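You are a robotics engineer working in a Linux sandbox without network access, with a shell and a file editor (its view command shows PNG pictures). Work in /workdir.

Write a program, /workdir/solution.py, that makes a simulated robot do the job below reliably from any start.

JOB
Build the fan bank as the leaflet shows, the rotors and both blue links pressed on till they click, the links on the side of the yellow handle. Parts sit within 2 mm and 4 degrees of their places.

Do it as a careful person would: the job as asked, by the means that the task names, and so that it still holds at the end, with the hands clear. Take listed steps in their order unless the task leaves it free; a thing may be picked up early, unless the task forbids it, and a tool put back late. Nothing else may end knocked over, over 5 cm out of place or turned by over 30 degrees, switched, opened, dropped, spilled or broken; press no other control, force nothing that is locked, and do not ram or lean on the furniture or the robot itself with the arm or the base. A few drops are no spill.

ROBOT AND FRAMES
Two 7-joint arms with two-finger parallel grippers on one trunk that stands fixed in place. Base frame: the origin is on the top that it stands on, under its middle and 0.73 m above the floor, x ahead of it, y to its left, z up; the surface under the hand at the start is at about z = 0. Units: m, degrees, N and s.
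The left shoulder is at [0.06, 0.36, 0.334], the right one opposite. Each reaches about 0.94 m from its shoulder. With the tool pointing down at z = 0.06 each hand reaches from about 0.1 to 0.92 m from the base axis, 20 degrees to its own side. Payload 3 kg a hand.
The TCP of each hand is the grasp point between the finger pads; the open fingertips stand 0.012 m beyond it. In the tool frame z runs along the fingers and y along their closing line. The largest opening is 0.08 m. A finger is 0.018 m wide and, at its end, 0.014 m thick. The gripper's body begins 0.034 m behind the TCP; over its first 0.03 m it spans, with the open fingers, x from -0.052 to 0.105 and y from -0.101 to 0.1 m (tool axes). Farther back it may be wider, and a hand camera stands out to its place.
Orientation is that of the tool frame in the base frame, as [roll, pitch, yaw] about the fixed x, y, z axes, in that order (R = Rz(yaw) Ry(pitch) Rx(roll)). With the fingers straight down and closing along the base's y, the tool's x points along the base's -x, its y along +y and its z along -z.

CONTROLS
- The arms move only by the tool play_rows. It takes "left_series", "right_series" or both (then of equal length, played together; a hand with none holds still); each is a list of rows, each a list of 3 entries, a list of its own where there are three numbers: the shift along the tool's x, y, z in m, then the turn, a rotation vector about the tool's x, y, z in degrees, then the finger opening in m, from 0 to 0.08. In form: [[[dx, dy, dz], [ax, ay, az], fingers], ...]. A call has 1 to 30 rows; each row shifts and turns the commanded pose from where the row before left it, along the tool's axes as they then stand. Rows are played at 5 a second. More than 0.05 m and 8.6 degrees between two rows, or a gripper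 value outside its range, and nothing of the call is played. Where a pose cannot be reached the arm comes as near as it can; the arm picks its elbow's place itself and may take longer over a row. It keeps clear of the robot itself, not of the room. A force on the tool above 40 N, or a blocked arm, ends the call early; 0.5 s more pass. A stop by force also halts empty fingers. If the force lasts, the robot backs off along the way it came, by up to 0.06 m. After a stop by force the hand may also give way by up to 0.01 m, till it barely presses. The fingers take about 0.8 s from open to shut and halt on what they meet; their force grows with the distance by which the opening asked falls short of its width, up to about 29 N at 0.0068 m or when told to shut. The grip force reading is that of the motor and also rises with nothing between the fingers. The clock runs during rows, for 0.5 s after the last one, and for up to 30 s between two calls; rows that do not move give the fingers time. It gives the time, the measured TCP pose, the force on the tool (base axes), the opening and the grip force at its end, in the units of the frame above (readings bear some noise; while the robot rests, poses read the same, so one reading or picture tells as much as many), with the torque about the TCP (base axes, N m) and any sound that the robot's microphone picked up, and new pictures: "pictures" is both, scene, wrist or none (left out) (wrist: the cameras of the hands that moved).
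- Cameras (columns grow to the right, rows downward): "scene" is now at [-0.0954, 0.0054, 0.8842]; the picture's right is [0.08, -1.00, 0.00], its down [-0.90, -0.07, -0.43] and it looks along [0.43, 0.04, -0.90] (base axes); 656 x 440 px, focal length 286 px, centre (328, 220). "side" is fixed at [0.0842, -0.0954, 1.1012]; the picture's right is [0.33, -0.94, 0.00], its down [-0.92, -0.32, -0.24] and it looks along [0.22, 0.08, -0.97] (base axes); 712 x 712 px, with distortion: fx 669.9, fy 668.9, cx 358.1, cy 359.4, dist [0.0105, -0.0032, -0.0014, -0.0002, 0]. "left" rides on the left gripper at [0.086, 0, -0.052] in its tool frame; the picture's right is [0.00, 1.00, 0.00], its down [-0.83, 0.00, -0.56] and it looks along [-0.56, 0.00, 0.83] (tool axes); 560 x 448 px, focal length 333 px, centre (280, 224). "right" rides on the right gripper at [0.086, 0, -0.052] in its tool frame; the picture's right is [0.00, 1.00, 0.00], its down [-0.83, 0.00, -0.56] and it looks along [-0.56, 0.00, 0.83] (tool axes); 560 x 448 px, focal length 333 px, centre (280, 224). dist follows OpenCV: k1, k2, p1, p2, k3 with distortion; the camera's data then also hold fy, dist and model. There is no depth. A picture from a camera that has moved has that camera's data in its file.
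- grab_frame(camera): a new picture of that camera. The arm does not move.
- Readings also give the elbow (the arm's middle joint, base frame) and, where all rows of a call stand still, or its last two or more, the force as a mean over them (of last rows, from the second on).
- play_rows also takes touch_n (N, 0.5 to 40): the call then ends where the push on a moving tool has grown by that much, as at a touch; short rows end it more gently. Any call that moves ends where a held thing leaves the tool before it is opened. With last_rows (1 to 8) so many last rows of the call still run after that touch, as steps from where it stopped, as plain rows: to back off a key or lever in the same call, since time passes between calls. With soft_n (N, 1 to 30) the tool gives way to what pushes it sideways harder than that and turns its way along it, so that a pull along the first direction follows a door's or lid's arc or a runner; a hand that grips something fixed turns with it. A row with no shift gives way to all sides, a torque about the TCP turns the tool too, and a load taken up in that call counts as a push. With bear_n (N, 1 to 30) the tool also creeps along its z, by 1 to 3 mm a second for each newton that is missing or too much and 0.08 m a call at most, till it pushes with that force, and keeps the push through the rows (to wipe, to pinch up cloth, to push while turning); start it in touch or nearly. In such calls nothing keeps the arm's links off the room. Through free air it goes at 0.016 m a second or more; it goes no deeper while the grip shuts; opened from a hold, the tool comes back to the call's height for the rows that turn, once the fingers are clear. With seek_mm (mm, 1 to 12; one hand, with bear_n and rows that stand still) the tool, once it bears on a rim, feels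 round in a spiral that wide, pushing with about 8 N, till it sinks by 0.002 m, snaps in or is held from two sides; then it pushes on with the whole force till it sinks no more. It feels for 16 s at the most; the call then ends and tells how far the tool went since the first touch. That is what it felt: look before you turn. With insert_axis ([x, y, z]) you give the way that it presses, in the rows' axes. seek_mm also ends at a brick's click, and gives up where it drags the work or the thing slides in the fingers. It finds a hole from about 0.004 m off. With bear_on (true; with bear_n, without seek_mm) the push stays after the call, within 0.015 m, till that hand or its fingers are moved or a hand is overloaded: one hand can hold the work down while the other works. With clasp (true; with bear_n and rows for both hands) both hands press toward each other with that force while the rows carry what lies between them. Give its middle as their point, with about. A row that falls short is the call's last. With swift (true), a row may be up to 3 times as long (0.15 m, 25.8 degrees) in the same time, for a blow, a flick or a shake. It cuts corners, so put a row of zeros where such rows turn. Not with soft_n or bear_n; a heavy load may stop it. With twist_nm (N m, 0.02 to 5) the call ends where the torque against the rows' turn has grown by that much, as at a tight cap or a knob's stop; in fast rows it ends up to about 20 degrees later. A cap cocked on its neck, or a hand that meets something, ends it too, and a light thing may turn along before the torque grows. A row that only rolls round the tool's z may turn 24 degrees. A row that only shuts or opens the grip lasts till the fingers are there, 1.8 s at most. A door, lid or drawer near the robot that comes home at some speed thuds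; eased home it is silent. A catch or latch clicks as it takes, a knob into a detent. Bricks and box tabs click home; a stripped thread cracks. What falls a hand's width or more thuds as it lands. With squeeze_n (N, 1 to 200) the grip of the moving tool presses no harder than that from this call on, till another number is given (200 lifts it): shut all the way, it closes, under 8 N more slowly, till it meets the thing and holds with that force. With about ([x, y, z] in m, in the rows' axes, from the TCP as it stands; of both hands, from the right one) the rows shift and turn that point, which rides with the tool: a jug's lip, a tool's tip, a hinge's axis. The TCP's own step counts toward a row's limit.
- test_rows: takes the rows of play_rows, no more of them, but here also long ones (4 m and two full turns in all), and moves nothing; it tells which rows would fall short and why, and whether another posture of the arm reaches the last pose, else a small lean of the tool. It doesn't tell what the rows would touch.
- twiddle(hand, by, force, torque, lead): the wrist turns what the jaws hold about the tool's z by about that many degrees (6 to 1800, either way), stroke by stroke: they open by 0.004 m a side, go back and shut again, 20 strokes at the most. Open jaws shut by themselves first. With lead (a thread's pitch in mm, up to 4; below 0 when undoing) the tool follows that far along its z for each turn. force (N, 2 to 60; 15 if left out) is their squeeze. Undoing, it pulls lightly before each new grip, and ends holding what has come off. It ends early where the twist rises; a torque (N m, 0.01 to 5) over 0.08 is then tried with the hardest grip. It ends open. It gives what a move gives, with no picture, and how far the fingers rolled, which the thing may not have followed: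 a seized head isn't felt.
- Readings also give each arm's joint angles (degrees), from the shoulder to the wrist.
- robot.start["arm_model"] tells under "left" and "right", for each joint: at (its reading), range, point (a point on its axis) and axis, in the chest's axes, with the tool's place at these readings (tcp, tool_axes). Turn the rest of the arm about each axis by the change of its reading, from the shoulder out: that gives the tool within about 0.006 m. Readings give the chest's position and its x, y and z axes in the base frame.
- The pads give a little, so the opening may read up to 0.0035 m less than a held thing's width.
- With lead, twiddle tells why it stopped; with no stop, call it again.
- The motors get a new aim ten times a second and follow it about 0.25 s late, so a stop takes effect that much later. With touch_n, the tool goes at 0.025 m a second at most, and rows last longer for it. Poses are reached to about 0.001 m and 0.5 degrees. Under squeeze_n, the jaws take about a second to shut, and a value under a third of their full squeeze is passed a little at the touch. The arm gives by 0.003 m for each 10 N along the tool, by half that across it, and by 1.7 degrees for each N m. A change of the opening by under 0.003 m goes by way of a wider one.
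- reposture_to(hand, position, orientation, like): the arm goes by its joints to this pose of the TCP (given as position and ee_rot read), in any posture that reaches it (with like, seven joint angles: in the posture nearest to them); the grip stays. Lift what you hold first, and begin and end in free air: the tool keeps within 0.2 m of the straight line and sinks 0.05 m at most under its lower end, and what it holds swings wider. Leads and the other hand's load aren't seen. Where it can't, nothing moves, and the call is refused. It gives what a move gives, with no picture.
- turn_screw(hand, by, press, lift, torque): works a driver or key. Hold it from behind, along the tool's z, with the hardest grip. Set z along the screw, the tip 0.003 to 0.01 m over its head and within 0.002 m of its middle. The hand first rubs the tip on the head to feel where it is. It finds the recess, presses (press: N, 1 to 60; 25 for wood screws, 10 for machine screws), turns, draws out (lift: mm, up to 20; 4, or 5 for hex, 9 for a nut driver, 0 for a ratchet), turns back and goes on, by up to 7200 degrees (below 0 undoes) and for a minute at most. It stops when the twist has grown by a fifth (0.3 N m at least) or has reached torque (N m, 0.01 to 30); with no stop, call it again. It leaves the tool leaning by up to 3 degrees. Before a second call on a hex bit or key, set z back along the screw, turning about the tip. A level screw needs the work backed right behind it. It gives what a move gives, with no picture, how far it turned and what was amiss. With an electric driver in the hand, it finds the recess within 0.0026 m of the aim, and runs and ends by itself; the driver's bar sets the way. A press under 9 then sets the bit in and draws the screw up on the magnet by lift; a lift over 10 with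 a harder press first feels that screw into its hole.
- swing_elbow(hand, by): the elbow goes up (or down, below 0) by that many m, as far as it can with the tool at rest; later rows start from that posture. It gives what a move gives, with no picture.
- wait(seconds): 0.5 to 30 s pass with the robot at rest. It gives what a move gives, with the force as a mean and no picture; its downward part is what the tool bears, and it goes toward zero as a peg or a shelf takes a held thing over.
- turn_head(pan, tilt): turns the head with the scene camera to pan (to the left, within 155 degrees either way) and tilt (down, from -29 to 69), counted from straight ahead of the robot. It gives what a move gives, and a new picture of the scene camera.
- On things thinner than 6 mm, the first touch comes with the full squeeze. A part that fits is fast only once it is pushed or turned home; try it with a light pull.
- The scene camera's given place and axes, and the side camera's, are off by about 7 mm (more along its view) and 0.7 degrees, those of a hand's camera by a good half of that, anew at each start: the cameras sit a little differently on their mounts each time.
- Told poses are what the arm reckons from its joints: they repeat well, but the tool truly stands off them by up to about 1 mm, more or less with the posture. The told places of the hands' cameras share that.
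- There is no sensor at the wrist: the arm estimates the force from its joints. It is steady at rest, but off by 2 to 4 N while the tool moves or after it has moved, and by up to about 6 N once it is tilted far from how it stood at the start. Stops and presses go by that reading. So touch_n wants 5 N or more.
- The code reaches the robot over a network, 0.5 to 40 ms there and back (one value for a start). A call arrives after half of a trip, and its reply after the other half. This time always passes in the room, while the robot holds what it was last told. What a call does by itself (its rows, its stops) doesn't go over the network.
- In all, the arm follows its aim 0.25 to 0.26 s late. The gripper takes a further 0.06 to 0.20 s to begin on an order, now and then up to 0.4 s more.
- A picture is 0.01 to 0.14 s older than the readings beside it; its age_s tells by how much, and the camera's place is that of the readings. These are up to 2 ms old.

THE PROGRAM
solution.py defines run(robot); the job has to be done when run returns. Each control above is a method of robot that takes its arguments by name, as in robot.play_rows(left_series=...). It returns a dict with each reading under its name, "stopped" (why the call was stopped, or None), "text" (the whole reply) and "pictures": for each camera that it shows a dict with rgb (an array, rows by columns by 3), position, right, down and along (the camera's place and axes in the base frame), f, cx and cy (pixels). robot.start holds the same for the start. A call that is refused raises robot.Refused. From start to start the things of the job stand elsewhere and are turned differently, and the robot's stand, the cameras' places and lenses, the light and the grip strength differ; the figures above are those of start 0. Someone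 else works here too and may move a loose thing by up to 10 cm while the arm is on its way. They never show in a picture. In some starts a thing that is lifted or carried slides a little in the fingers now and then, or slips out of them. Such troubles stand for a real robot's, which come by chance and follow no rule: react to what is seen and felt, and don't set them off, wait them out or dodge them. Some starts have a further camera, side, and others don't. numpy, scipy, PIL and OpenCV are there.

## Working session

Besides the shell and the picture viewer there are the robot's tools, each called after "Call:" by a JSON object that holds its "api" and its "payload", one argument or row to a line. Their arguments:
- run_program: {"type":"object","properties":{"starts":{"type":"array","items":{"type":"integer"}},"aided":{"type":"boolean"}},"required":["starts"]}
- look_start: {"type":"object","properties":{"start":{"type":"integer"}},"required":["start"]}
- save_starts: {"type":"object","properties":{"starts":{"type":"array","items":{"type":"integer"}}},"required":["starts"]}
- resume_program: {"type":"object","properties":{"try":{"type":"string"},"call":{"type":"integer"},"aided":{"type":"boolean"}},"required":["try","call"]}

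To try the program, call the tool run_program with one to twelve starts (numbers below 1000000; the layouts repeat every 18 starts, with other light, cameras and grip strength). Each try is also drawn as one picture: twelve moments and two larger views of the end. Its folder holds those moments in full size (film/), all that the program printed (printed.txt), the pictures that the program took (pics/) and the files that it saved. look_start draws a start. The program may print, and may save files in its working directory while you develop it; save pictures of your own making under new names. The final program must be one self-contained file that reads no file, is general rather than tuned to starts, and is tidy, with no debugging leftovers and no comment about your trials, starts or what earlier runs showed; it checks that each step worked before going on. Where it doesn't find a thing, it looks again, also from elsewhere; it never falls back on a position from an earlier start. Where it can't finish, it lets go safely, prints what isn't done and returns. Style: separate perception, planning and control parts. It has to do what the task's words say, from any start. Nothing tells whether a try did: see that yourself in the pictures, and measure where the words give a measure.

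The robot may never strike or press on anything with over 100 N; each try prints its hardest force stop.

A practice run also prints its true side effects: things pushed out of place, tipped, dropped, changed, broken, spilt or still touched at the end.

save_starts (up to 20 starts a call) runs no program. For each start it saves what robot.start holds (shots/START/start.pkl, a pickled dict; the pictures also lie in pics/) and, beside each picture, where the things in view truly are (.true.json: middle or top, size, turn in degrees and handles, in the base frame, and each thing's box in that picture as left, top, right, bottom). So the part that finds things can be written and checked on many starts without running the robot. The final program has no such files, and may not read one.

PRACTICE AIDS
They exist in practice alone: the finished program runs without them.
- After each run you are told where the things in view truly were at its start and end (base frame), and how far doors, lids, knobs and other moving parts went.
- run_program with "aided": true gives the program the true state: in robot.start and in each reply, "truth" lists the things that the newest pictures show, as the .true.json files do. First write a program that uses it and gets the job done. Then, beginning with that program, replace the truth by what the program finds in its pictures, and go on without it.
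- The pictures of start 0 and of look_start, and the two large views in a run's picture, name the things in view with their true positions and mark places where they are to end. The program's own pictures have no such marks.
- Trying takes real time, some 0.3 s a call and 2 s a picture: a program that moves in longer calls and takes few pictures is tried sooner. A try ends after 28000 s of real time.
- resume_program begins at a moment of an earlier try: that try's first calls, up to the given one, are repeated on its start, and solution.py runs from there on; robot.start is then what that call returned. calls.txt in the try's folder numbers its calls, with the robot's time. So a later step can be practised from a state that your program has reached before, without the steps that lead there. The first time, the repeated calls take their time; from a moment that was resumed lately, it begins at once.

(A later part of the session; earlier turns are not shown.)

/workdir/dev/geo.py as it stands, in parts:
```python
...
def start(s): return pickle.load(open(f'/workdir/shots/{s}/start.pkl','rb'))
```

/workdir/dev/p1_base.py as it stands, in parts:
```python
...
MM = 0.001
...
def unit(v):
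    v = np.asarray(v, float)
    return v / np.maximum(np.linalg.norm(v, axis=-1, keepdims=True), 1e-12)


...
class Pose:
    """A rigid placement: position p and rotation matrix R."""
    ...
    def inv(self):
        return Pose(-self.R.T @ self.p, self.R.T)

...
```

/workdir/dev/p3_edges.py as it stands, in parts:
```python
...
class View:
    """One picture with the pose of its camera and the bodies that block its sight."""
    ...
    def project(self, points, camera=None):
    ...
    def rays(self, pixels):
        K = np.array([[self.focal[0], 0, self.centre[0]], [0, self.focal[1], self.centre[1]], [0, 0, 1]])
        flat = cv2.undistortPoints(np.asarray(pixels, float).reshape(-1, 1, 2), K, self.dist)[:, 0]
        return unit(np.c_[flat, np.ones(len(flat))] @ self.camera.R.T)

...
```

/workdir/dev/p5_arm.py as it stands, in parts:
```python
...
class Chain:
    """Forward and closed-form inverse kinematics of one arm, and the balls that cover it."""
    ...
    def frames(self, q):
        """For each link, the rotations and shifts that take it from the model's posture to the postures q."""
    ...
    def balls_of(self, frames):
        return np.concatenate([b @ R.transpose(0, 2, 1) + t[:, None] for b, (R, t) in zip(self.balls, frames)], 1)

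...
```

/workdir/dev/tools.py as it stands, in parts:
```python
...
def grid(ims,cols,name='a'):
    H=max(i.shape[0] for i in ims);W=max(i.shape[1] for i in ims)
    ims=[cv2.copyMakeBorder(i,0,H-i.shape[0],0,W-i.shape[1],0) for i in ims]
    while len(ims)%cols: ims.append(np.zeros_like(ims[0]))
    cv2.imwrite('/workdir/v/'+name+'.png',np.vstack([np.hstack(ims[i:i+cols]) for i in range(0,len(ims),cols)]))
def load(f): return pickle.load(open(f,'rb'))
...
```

```bash
cd /workdir && grep -v 'joints allow a turn[^|]*$' runs/007_start0/printed.txt | grep -v 'taken$' | cut -c1-260
cat > dev/t_balls.py <<'EOF'
for f in ('p1_base','p3_edges','p5_arm','tools'): exec(open(f'/workdir/dev/{f}.py').read())
import sys
d=load('/workdir/shots/0/start.pkl'); ims=[]
for n in sys.argv[1:]:
    pic=load(f'/workdir/runs/007_start0/{n}.pkl'); v=View(pic); sc=1.0
    im=cv2.resize(v.rgb[...,::-1],None,fx=sc,fy=sc)
    for side in ('left','right'):
        c=Chain(d['arm_model'][side],Pose(d['chest position'],np.array(d['chest axes']).T))
        B=c.balls_of(c.frames(np.radians([pic['q'+side[0]]])))[0]
        for b,r in zip(B,c.radii):
            e=unit(b-v.camera.p); u=unit(np.cross(e,X)); w=np.cross(e,u); a=np.linspace(0,6.283,40)[:,None]
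            P=b+r*(np.cos(a)*u+np.sin(a)*w)
            if v.camera.inv()(P)[:,2].min()>0.03: cv2.polylines(im,[(v.project(P)*sc).astype(np.int32)],True,(0,0,255),1,cv2.LINE_AA)
    ims.append(im if n[0]=='s' else im[::-1,::-1].copy())
grid(ims,3)
EOF
python dev/t_balls.py h0 h1 h2 h3 m0 m1 m2 m3 s1
```

```text
jump left asked [ 34.7 -22.6  -0.9 132.1  -0.4  70.5  34. ] miss [-1.  -0.1  0.8  0.1  0.5 -0.2 -0.2] dmax 23.0 dt 1.4 perr [-0.4  0.2 -0.3] model [0.5 0.2 0.6]
jump right asked [  11.5  -30.5    4.7  148.6   65.3   63.4 -107. ] miss [ 1.2  0.  -1.1  0.1 -0.3 -0.5  0.2] dmax 111.0 dt 3.3 perr [-0.2 -0.2 -0.2] model [ 0.2 -0.  -0.2]
jump left asked [ -3.5 -35.7  -2.4 142.5  -1.4  73.3  -5. ] miss [ 0.2  0.  -0.1 -0.1 -0.1 -0.1  0.1] dmax 39.0 dt 1.8 perr [ 0.2  0.1 -0.1] model [ 0.3 -0.2  0.5]
jump right asked [  12.2  -31.9    0.7  153.    14.3   74.4 -143. ] miss [-0.3 -0.2  0.1  0.1  0.3 -0.1 -0.3] dmax 51.0 dt 1.9 perr [-0.1 -0.3  0.3] model [ 0.1 -0.1 -0.2]
jump right asked [   9.2  -17.9   -8.   117.8   29.8  125.7 -140. ] miss [ 0.7 -0.1 -0.5 -0.  -0.3 -0.2  0.1] dmax 51.0 dt 1.9 perr [ 0.2 -0.4 -0.4] model [0.  0.2 0.2]
jump right asked [ -3.8 -30.   -1.8 138.3  -0.9  71.7  -5. ] miss [-0.4  0.   0.4  0.   0.1 -0.  -0.1] dmax 135.0 dt 3.9 perr [ 0.1 -0.1 -0.2] model [-0.1 -0.1 -0.1]
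jump left asked [  15.9  -44.8   -2.2  162.    15.1   75.2 -131. ] miss [ 1.7  0.2 -1.5 -0.2 -1.  -0.2  1. ] dmax 126.0 dt 3.6 perr [ 0.  -0.5  0.1] model [ 0.6 -0.2  0.2]
jump left asked [  16.   -32.1  -15.5  130.5   32.6  119.2 -128. ] miss [-1.   0.1  0.8 -0.1  0.   0.2 -0.4] dmax 44.0 dt 1.8 perr [ 0.2  0.3 -0.2] model [ 0.1  0.1 -0.1]
jump left asked [ -3.5 -35.7  -2.4 142.5  -1.4  73.3  -5. ] miss [-0.4  0.   0.4  0.   0.  -0.2 -0.2] dmax 123.0 dt 3.6 perr [0.1 0.5 0. ] model [ 0.3 -0.1 -0.2]
jump left asked [ 20.6  -3.7 -12.2 157.3  -1.8  26.3  10. ] miss [-2.8  0.   2.9 -0.   0.5 -0.  -0.2] dmax 47.0 dt 1.8 perr [-0.4 -0.2 -0.2] model [ 0.7 -0.   0.5]
   dz -0.06 q [ 17.8  -3.7  -9.3 157.3  -1.3  26.3   9.8] -> [ -0.2  11.8   1.4  -0.7   5.8 -10.9  -4.2] pinv [ -0.1  11.7   1.2  -0.6   5.5 -10.9  -4. ] err [0.6 0.4 0.3] [-0.9 -0.3  1.3]
   dz 0 q [ 17.6   8.1  -7.9 156.6   4.5  15.4   5.6] -> [ 0.   0.   0.   0.1 -0.1  0.   0. ] pinv [ 0. -0. -0.  0. -0.  0.  0.] err [-0.2  0.   0.1] [-0.4 -0.5  0.9]
   dz 0.06 q [ 17.6   8.1  -7.9 156.7   4.4  15.4   5.6] -> [  0.1 -11.8  -1.3   0.7  -5.6  10.9   4.2] pinv [  0.2 -11.8  -1.4   0.8  -5.7  10.8   4.1] err [-0.6 -0.2 -0.5] [-2.  0. -2.]
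jump left asked [ 27.1 -25.2 -42.2 174.  -35.   30.   19. ] miss [ 2.5 -0.9 -3.1 -0.3 -2.3  0.8  1.5] dmax 34.0 dt 1.7 perr [-0.1 -0.5  0.1] model [ 0.2 -0.1  0. ]
   dz -0.06 q [ 29.6 -26.1 -45.3 173.7 -37.3  30.8  20.5] -> [ 17.8  20.8 -14.5   0.   11.4 -20.7  -7.2] pinv [ 12.7  21.2  -9.4   0.2  11.6 -21.1  -7.5] err [ 0.1  0.7 -0.2] [-1.6  1.1  1.7]
   dz 0 q [ 47.4  -5.3 -59.8 173.7 -25.9  10.1  13.3] -> [-0.2  0.1  0.1  0.  -0.3  0.   0.1] pinv [ 0. -0.  0.  0.  0.  0.  0.] err [0. 0. 0.] [-1.   0.8  3.6]
   dz 0.06 q [ 47.2  -5.2 -59.7 173.7 -26.2  10.1  13.4] -> [-14.8 -22.5  10.3  -0.3 -15.2  22.    9.8] pinv [-15.8 -22.3  11.4  -0.3 -14.8  22.2   9.3] err [-0.3  0.3  0.8] [-1.8  0.8 -0.5]
jump left asked [  2.6 -20.4  -3.1 171.   -1.3  54.4   1. ] miss [-0.2 -0.1  0.2  0.1  0.2 -0.1 -0.2] dmax 46.0 dt 2.0 perr [ 0.2 -0.   0.4] model [-0.4  0.  -0.5]
   dz -0.06 q [  2.4 -20.5  -2.9 171.1  -1.1  54.3   0.8] -> [  0.5  15.1  -0.2  -0.1   0.8 -14.8  -0.6] pinv [  0.5  15.   -0.2   0.2   0.8 -15.2  -0.6] err [-0.4 -0.3 -0.4] [-1.7 -0.9  1.6]
   dz 0 q [  2.9  -5.4  -3.1 171.   -0.3  39.5   0.2] -> [ 0.  -0.1  0.   0.1  0.  -0.1  0. ] pinv [-0.  -0.1 -0.   0.  -0.   0.1  0. ] err [0.  0.  0.3] [-0.9 -0.1  1.1]
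   dz 0.06 q [  2.9  -5.5  -3.1 171.1  -0.3  39.4   0.2] -> [ -0.4 -15.1   0.2   0.   -0.8  15.    0.7] pinv [ -0.4 -15.2   0.2   0.1  -0.8  15.1   0.7] err [-0.4  0.   0. ] [-1.5 -1.  -0.4]
jump left asked [ 15.  -22.5  -3.1 173.3   2.9  43.9  10. ] miss [-0.7  0.   0.9 -0.   0.4  0.1 -0.2] dmax 13.0 dt 1.0 perr [-0.4  0.3  0.1] model [ 0.3 -0.1 -0.1]
   dz -0.06 q [ 14.3 -22.5  -2.2 173.3   3.3  44.    9.8] -> [  1.6  16.1  -0.7  -0.3   3.4 -15.8  -3. ] pinv [  1.6  16.   -0.6  -0.2   3.  -15.8  -2.5] err [ 0.6  0.  -0.1] [-2.3  0.4  0.7]
   dz 0 q [ 15.9  -6.4  -2.9 173.    6.7  28.2   6.8] -> [0.  0.  0.1 0.1 0.  0.  0.1] pinv [ 0. -0.  0.  0.  0.  0.  0.] err [-0.1 -0.1  0.1] [-2.7  0.3  0.7]
   dz 0.06 q [ 15.9  -6.4  -2.8 173.1   6.7  28.2   6.9] -> [ -1.8 -16.1   0.7   0.3  -3.2  15.6   2.6] pinv [ -1.7 -16.2   0.6   0.4  -3.3  15.8   2.7] err [-0.9  0.1 -0.2] [-0.9  0.5 -0.9]
jump left asked [ 13.  -13.5  -4.5 155.8  -1.7  37.7  10. ] miss [-2.2  0.1  2.4 -0.2  0.6  0.3 -0.3] dmax 18.0 dt 1.3 perr [ 0.  -0.3 -0.1] model [0.4 0.1 0.4]
   dz -0.06 q [ 10.8 -13.4  -2.1 155.6  -1.1  38.    9.7] -> [  0.   10.    0.1   1.4   0.4 -11.3  -0.3] pinv [  0.1   9.9  -0.1   1.4   0.4 -11.3  -0.2] err [ 0.9 -0.2 -0.3] [-0.6  2.5  0.6]
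   dz 0 q [ 10.8  -3.4  -2.  157.   -0.7  26.7   9.4] -> [ 0.  -0.1  0.   0.   0.   0.   0. ] pinv [ 0.  -0.1  0.   0.  -0.   0.1  0. ] err [-0.1  0.   0.3] [-1.   1.7  1. ]
   dz 0.06 q [ 10.8  -3.5  -2.  157.   -0.7  26.7   9.4] -> [-0.2 -9.9  0.2 -1.4 -0.3 11.3  0.2] pinv [ -0.1 -10.    0.1  -1.3  -0.3  11.4   0.2] err [-0.7  0.3  0.3] [-2.6  0.9 -2.2]
refused it found no way there; nothing moved
   dz -0.06 q [ 10.6 -13.4  -1.8 155.6  -1.   38.    9.6] -> [ -0.1  10.    0.    1.4   0.4 -11.3  -0.2] pinv [  0.1  10.   -0.1   1.5   0.3 -11.5  -0.2] err [ 0.4 -0.2 -0.8] [-0.6  1.4  1.6]
   dz 0 q [ 10.5  -3.4  -1.8 157.   -0.6  26.7   9.4] -> [ 0.   0.   0.   0.  -0.1  0.   0. ] pinv [ 0.  -0.1  0.   0.  -0.   0.1  0. ] err [-0.1  0.   0.3] [-0.8  1.2  2.1]
   dz 0.06 q [ 10.5  -3.4  -1.8 157.   -0.7  26.7   9.4] -> [ -0.2 -10.    0.2  -1.3  -0.2  11.2   0.2] pinv [ -0.1 -10.    0.1  -1.4  -0.3  11.4   0.2] err [-0.3  0.1  0.3] [ 0.4  0.3 -1.4]
jump left asked [  88.1   -9.6  -81.2  154.5  159.8  -28.5 -155. ] miss [ 2.2 -3.1 -0.   0.8 -6.3 -0.9  7.7] dmax 165.0 dt 4.4 perr [-0.1 -0.6 -0.3] model [-0.1  0.1 -0.3]
   dz -0.06 q [  90.3  -12.7  -81.2  155.3  153.5  -29.4 -147.3] -> [ 38.3  -3.9 -34.5   3.  -20.2   8.8  24.1] pinv [ 40.6  -3.1 -37.    2.7 -18.2   9.3  21.8] err [-0.2  0.4  0.3] [-0.9  0.7 -0.2]
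   dz 0 q [ 128.6  -16.6 -115.7  158.3  133.3  -20.6 -123.2] -> [ 0.3  0.2 -0.1  0.1 -0.2  0.   0.3] pinv [-0. -0.  0.  0. -0. -0. -0.] err [0.  0.1 0. ] [-2.1 -0.8 -0.7]
   dz 0.06 q [ 128.9  -16.4 -115.8  158.4  133.1  -20.6 -122.9] -> [-38.1   1.9  35.   -2.7  17.   -9.5 -20.4] pinv [-38.2   2.   35.   -2.7  17.3  -9.6 -20.9] err [ 0.4  0.2 -0.3] [-0.3  0.8 -1.5]Traceback (most recent call last):
  File "/workdir/dev/t_balls.py", line 5, in <module>
    pic=load(f'/workdir/runs/007_start0/{n}.pkl'); v=View(pic); sc=1.0
                                                     ~~~~^^^^^
  File "<string>", line 20, in __init__
  File "<string>", line 69, in told_camera
    arrays = [asanyarray(arr) for arr in arrays]
              ~~~~~~~~~~^^^^^
ValueError: setting an array element with a sequence. The requested array has an inhomogeneous shape after 2 dimensions. The detected shape was (2, 3) + inhomogeneous part.
```

View /workdir/v/a.png

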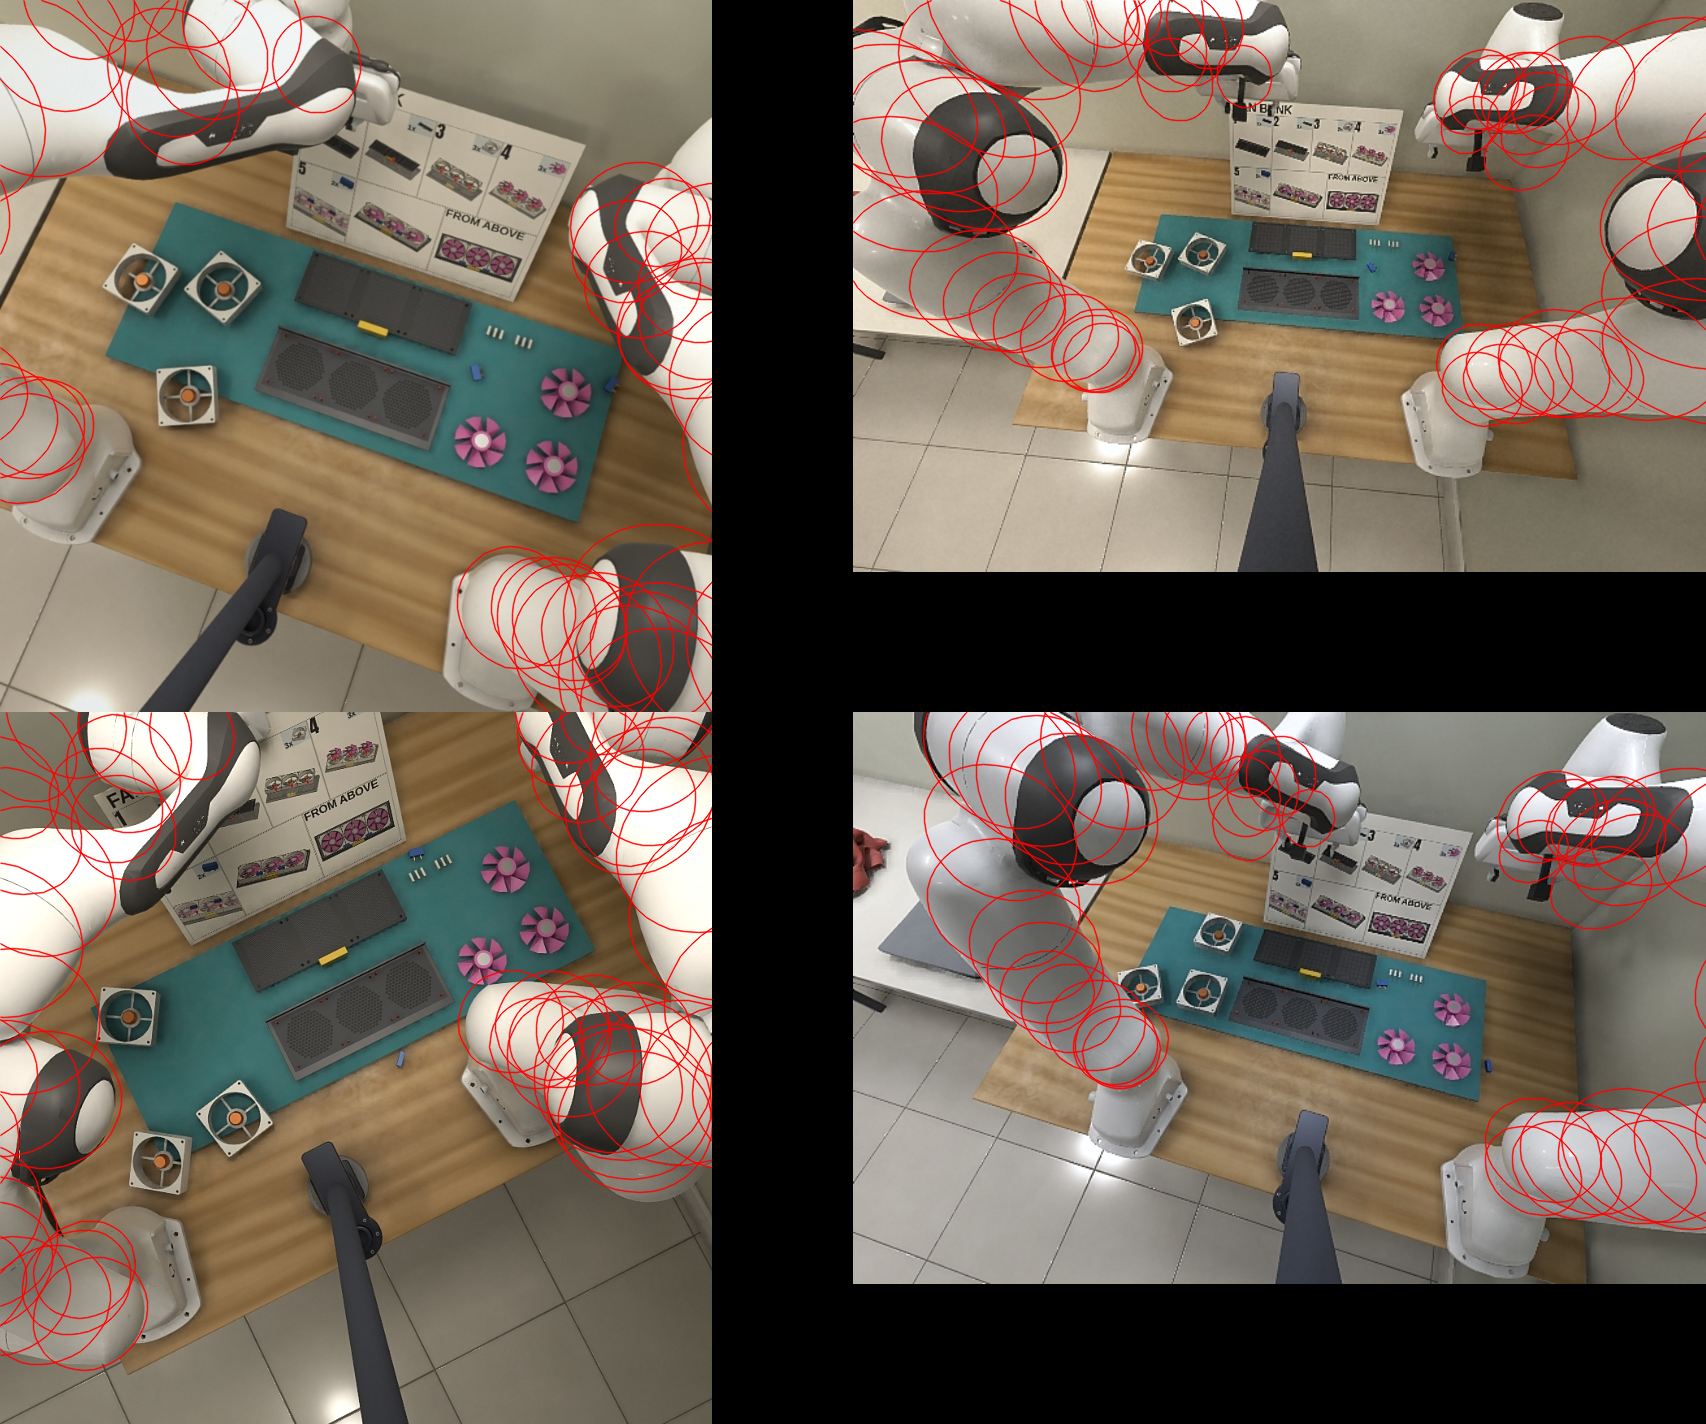

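```bash
cd /workdir
sed -i "s/pic=load(f'\/workdir\/runs\/007_start0\/{n}.pkl'); v=View(pic)/pic=load(f'\/workdir\/runs\/007_start0\/{n}.pkl'); pic['right']=np.cross(pic['down'],pic['along']); v=View(pic)/" dev/t_balls.py && python dev/t_balls.py h0 h1 h2 h3 m0 m1 m2 m3 s1
```

```text
(no output)
```

View /workdir/v/a.png

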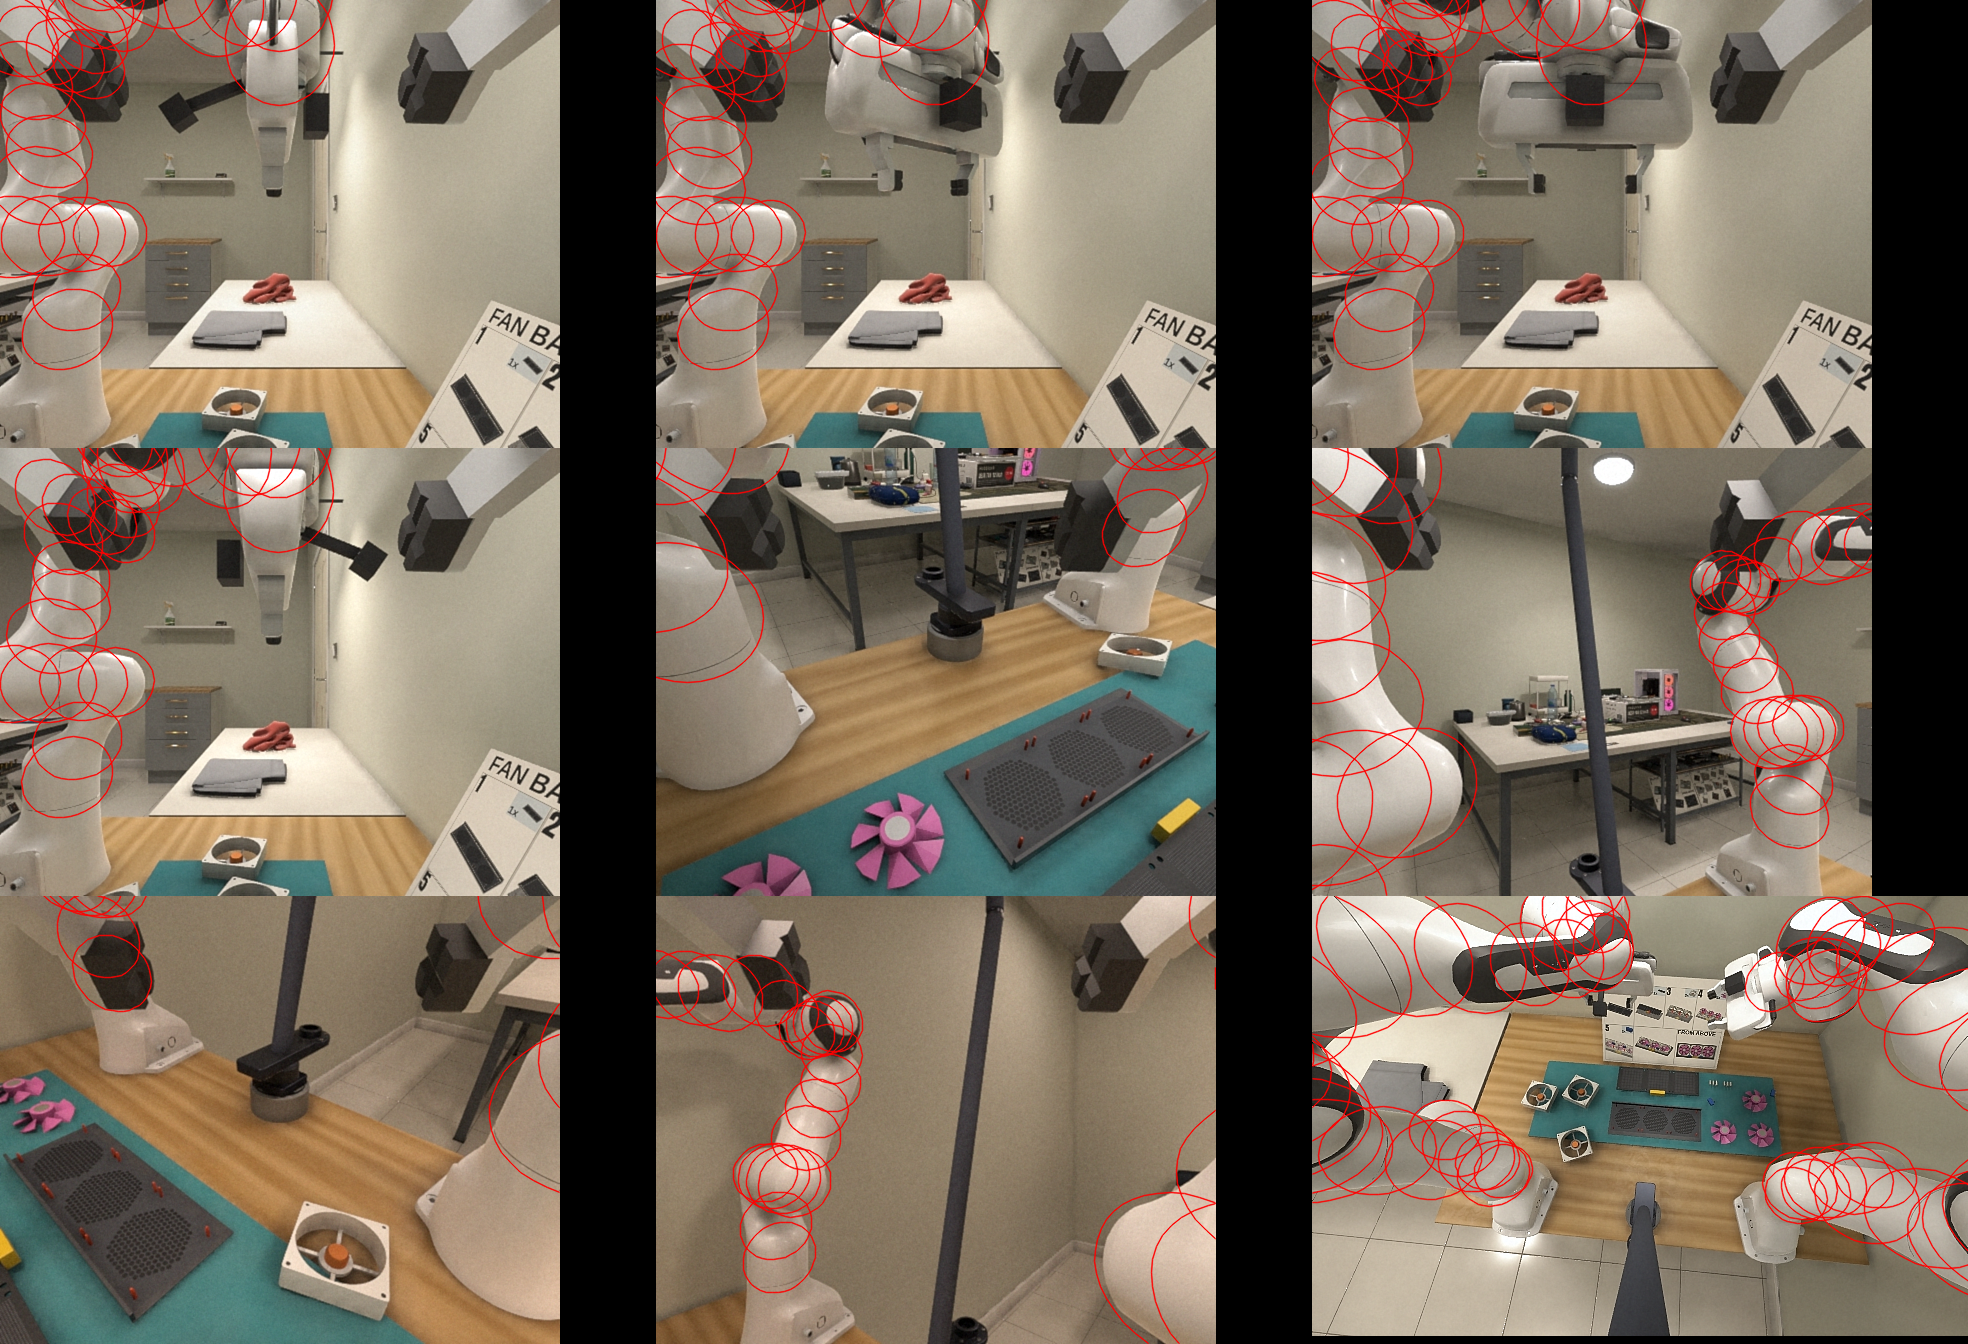

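```bash
cd /workdir && cat > dev/t_mast.py <<'EOF'
for f in ('p1_base','p3_edges','p5_arm','tools'): exec(open(f'/workdir/dev/{f}.py').read())
def V(n):
    pic=load(f'/workdir/runs/007_start0/{n}.pkl'); T=Pose(*pic['left']); pic['right']=np.cross(pic['down'],pic['along']); return View(pic),T
def ray(n,x,y):
    v,_=V(n); return v.camera.p,v.rays([[559-x,447-y]])[0]
def tri(a,b):
    (p,u),(q,w)=a,b; t=np.linalg.lstsq(np.c_[u,-w],q-p,rcond=None)[0]; return (p+t[0]*u+q+t[1]*w)/2
print('joint top',tri(ray('m1',1569-1312,480-448),ray('m3',993-656,908-896)))
print('foot of pole',tri(ray('m0',953-656,588-448),ray('m2',283,1046-896)))
print('disc',tri(ray('m0',954-656,645-448),ray('m2',279,1106-896)))
print('bar front',tri(ray('m0',985-656,610-448),ray('m2',243,1066-896)))
ims=[]
for n,ax in (('h0',0),('h2',1)):
    v,T=V(n); a=np.arange(-130,130,0.33)*MM; z=np.arange(-160,25,0.33)*MM
    A,Zz=np.meshgrid(a,z); P=np.zeros(A.shape+(3,)); P[...,ax]=A; P[...,2]=Zz
    uv=v.project(T(P)).astype(np.float32); im=cv2.remap(v.rgb,uv[...,0],uv[...,1],cv2.INTER_CUBIC)[...,::-1].copy()
    for g in range(-120,130,20): cv2.line(im,(int((g+130)/0.33),0),(int((g+130)/0.33),999),(0,255,255),1); cv2.putText(im,str(g),(int((g+130)/0.33),12),0,0.4,(0,0,255))
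    for g in range(-140,25,20): cv2.line(im,(0,int((g+160)/0.33)),(999,int((g+160)/0.33)),(0,255,255),1); cv2.putText(im,str(g),(0,int((g+160)/0.33)),0,0.4,(0,0,255))
    ims.append(im); print(T.inv()(v.camera.p))
grid(ims,2)
EOF
python dev/t_mast.py
```

```text
joint top [-0.163 -0.001  0.827]
foot of pole [-0.014 -0.004  0.104]
disc [-0.004 -0.003 -0.004]
bar front [ 0.076 -0.005  0.102]
[ 0.001 -0.332  0.042]
[-0.332 -0.001  0.042]
```

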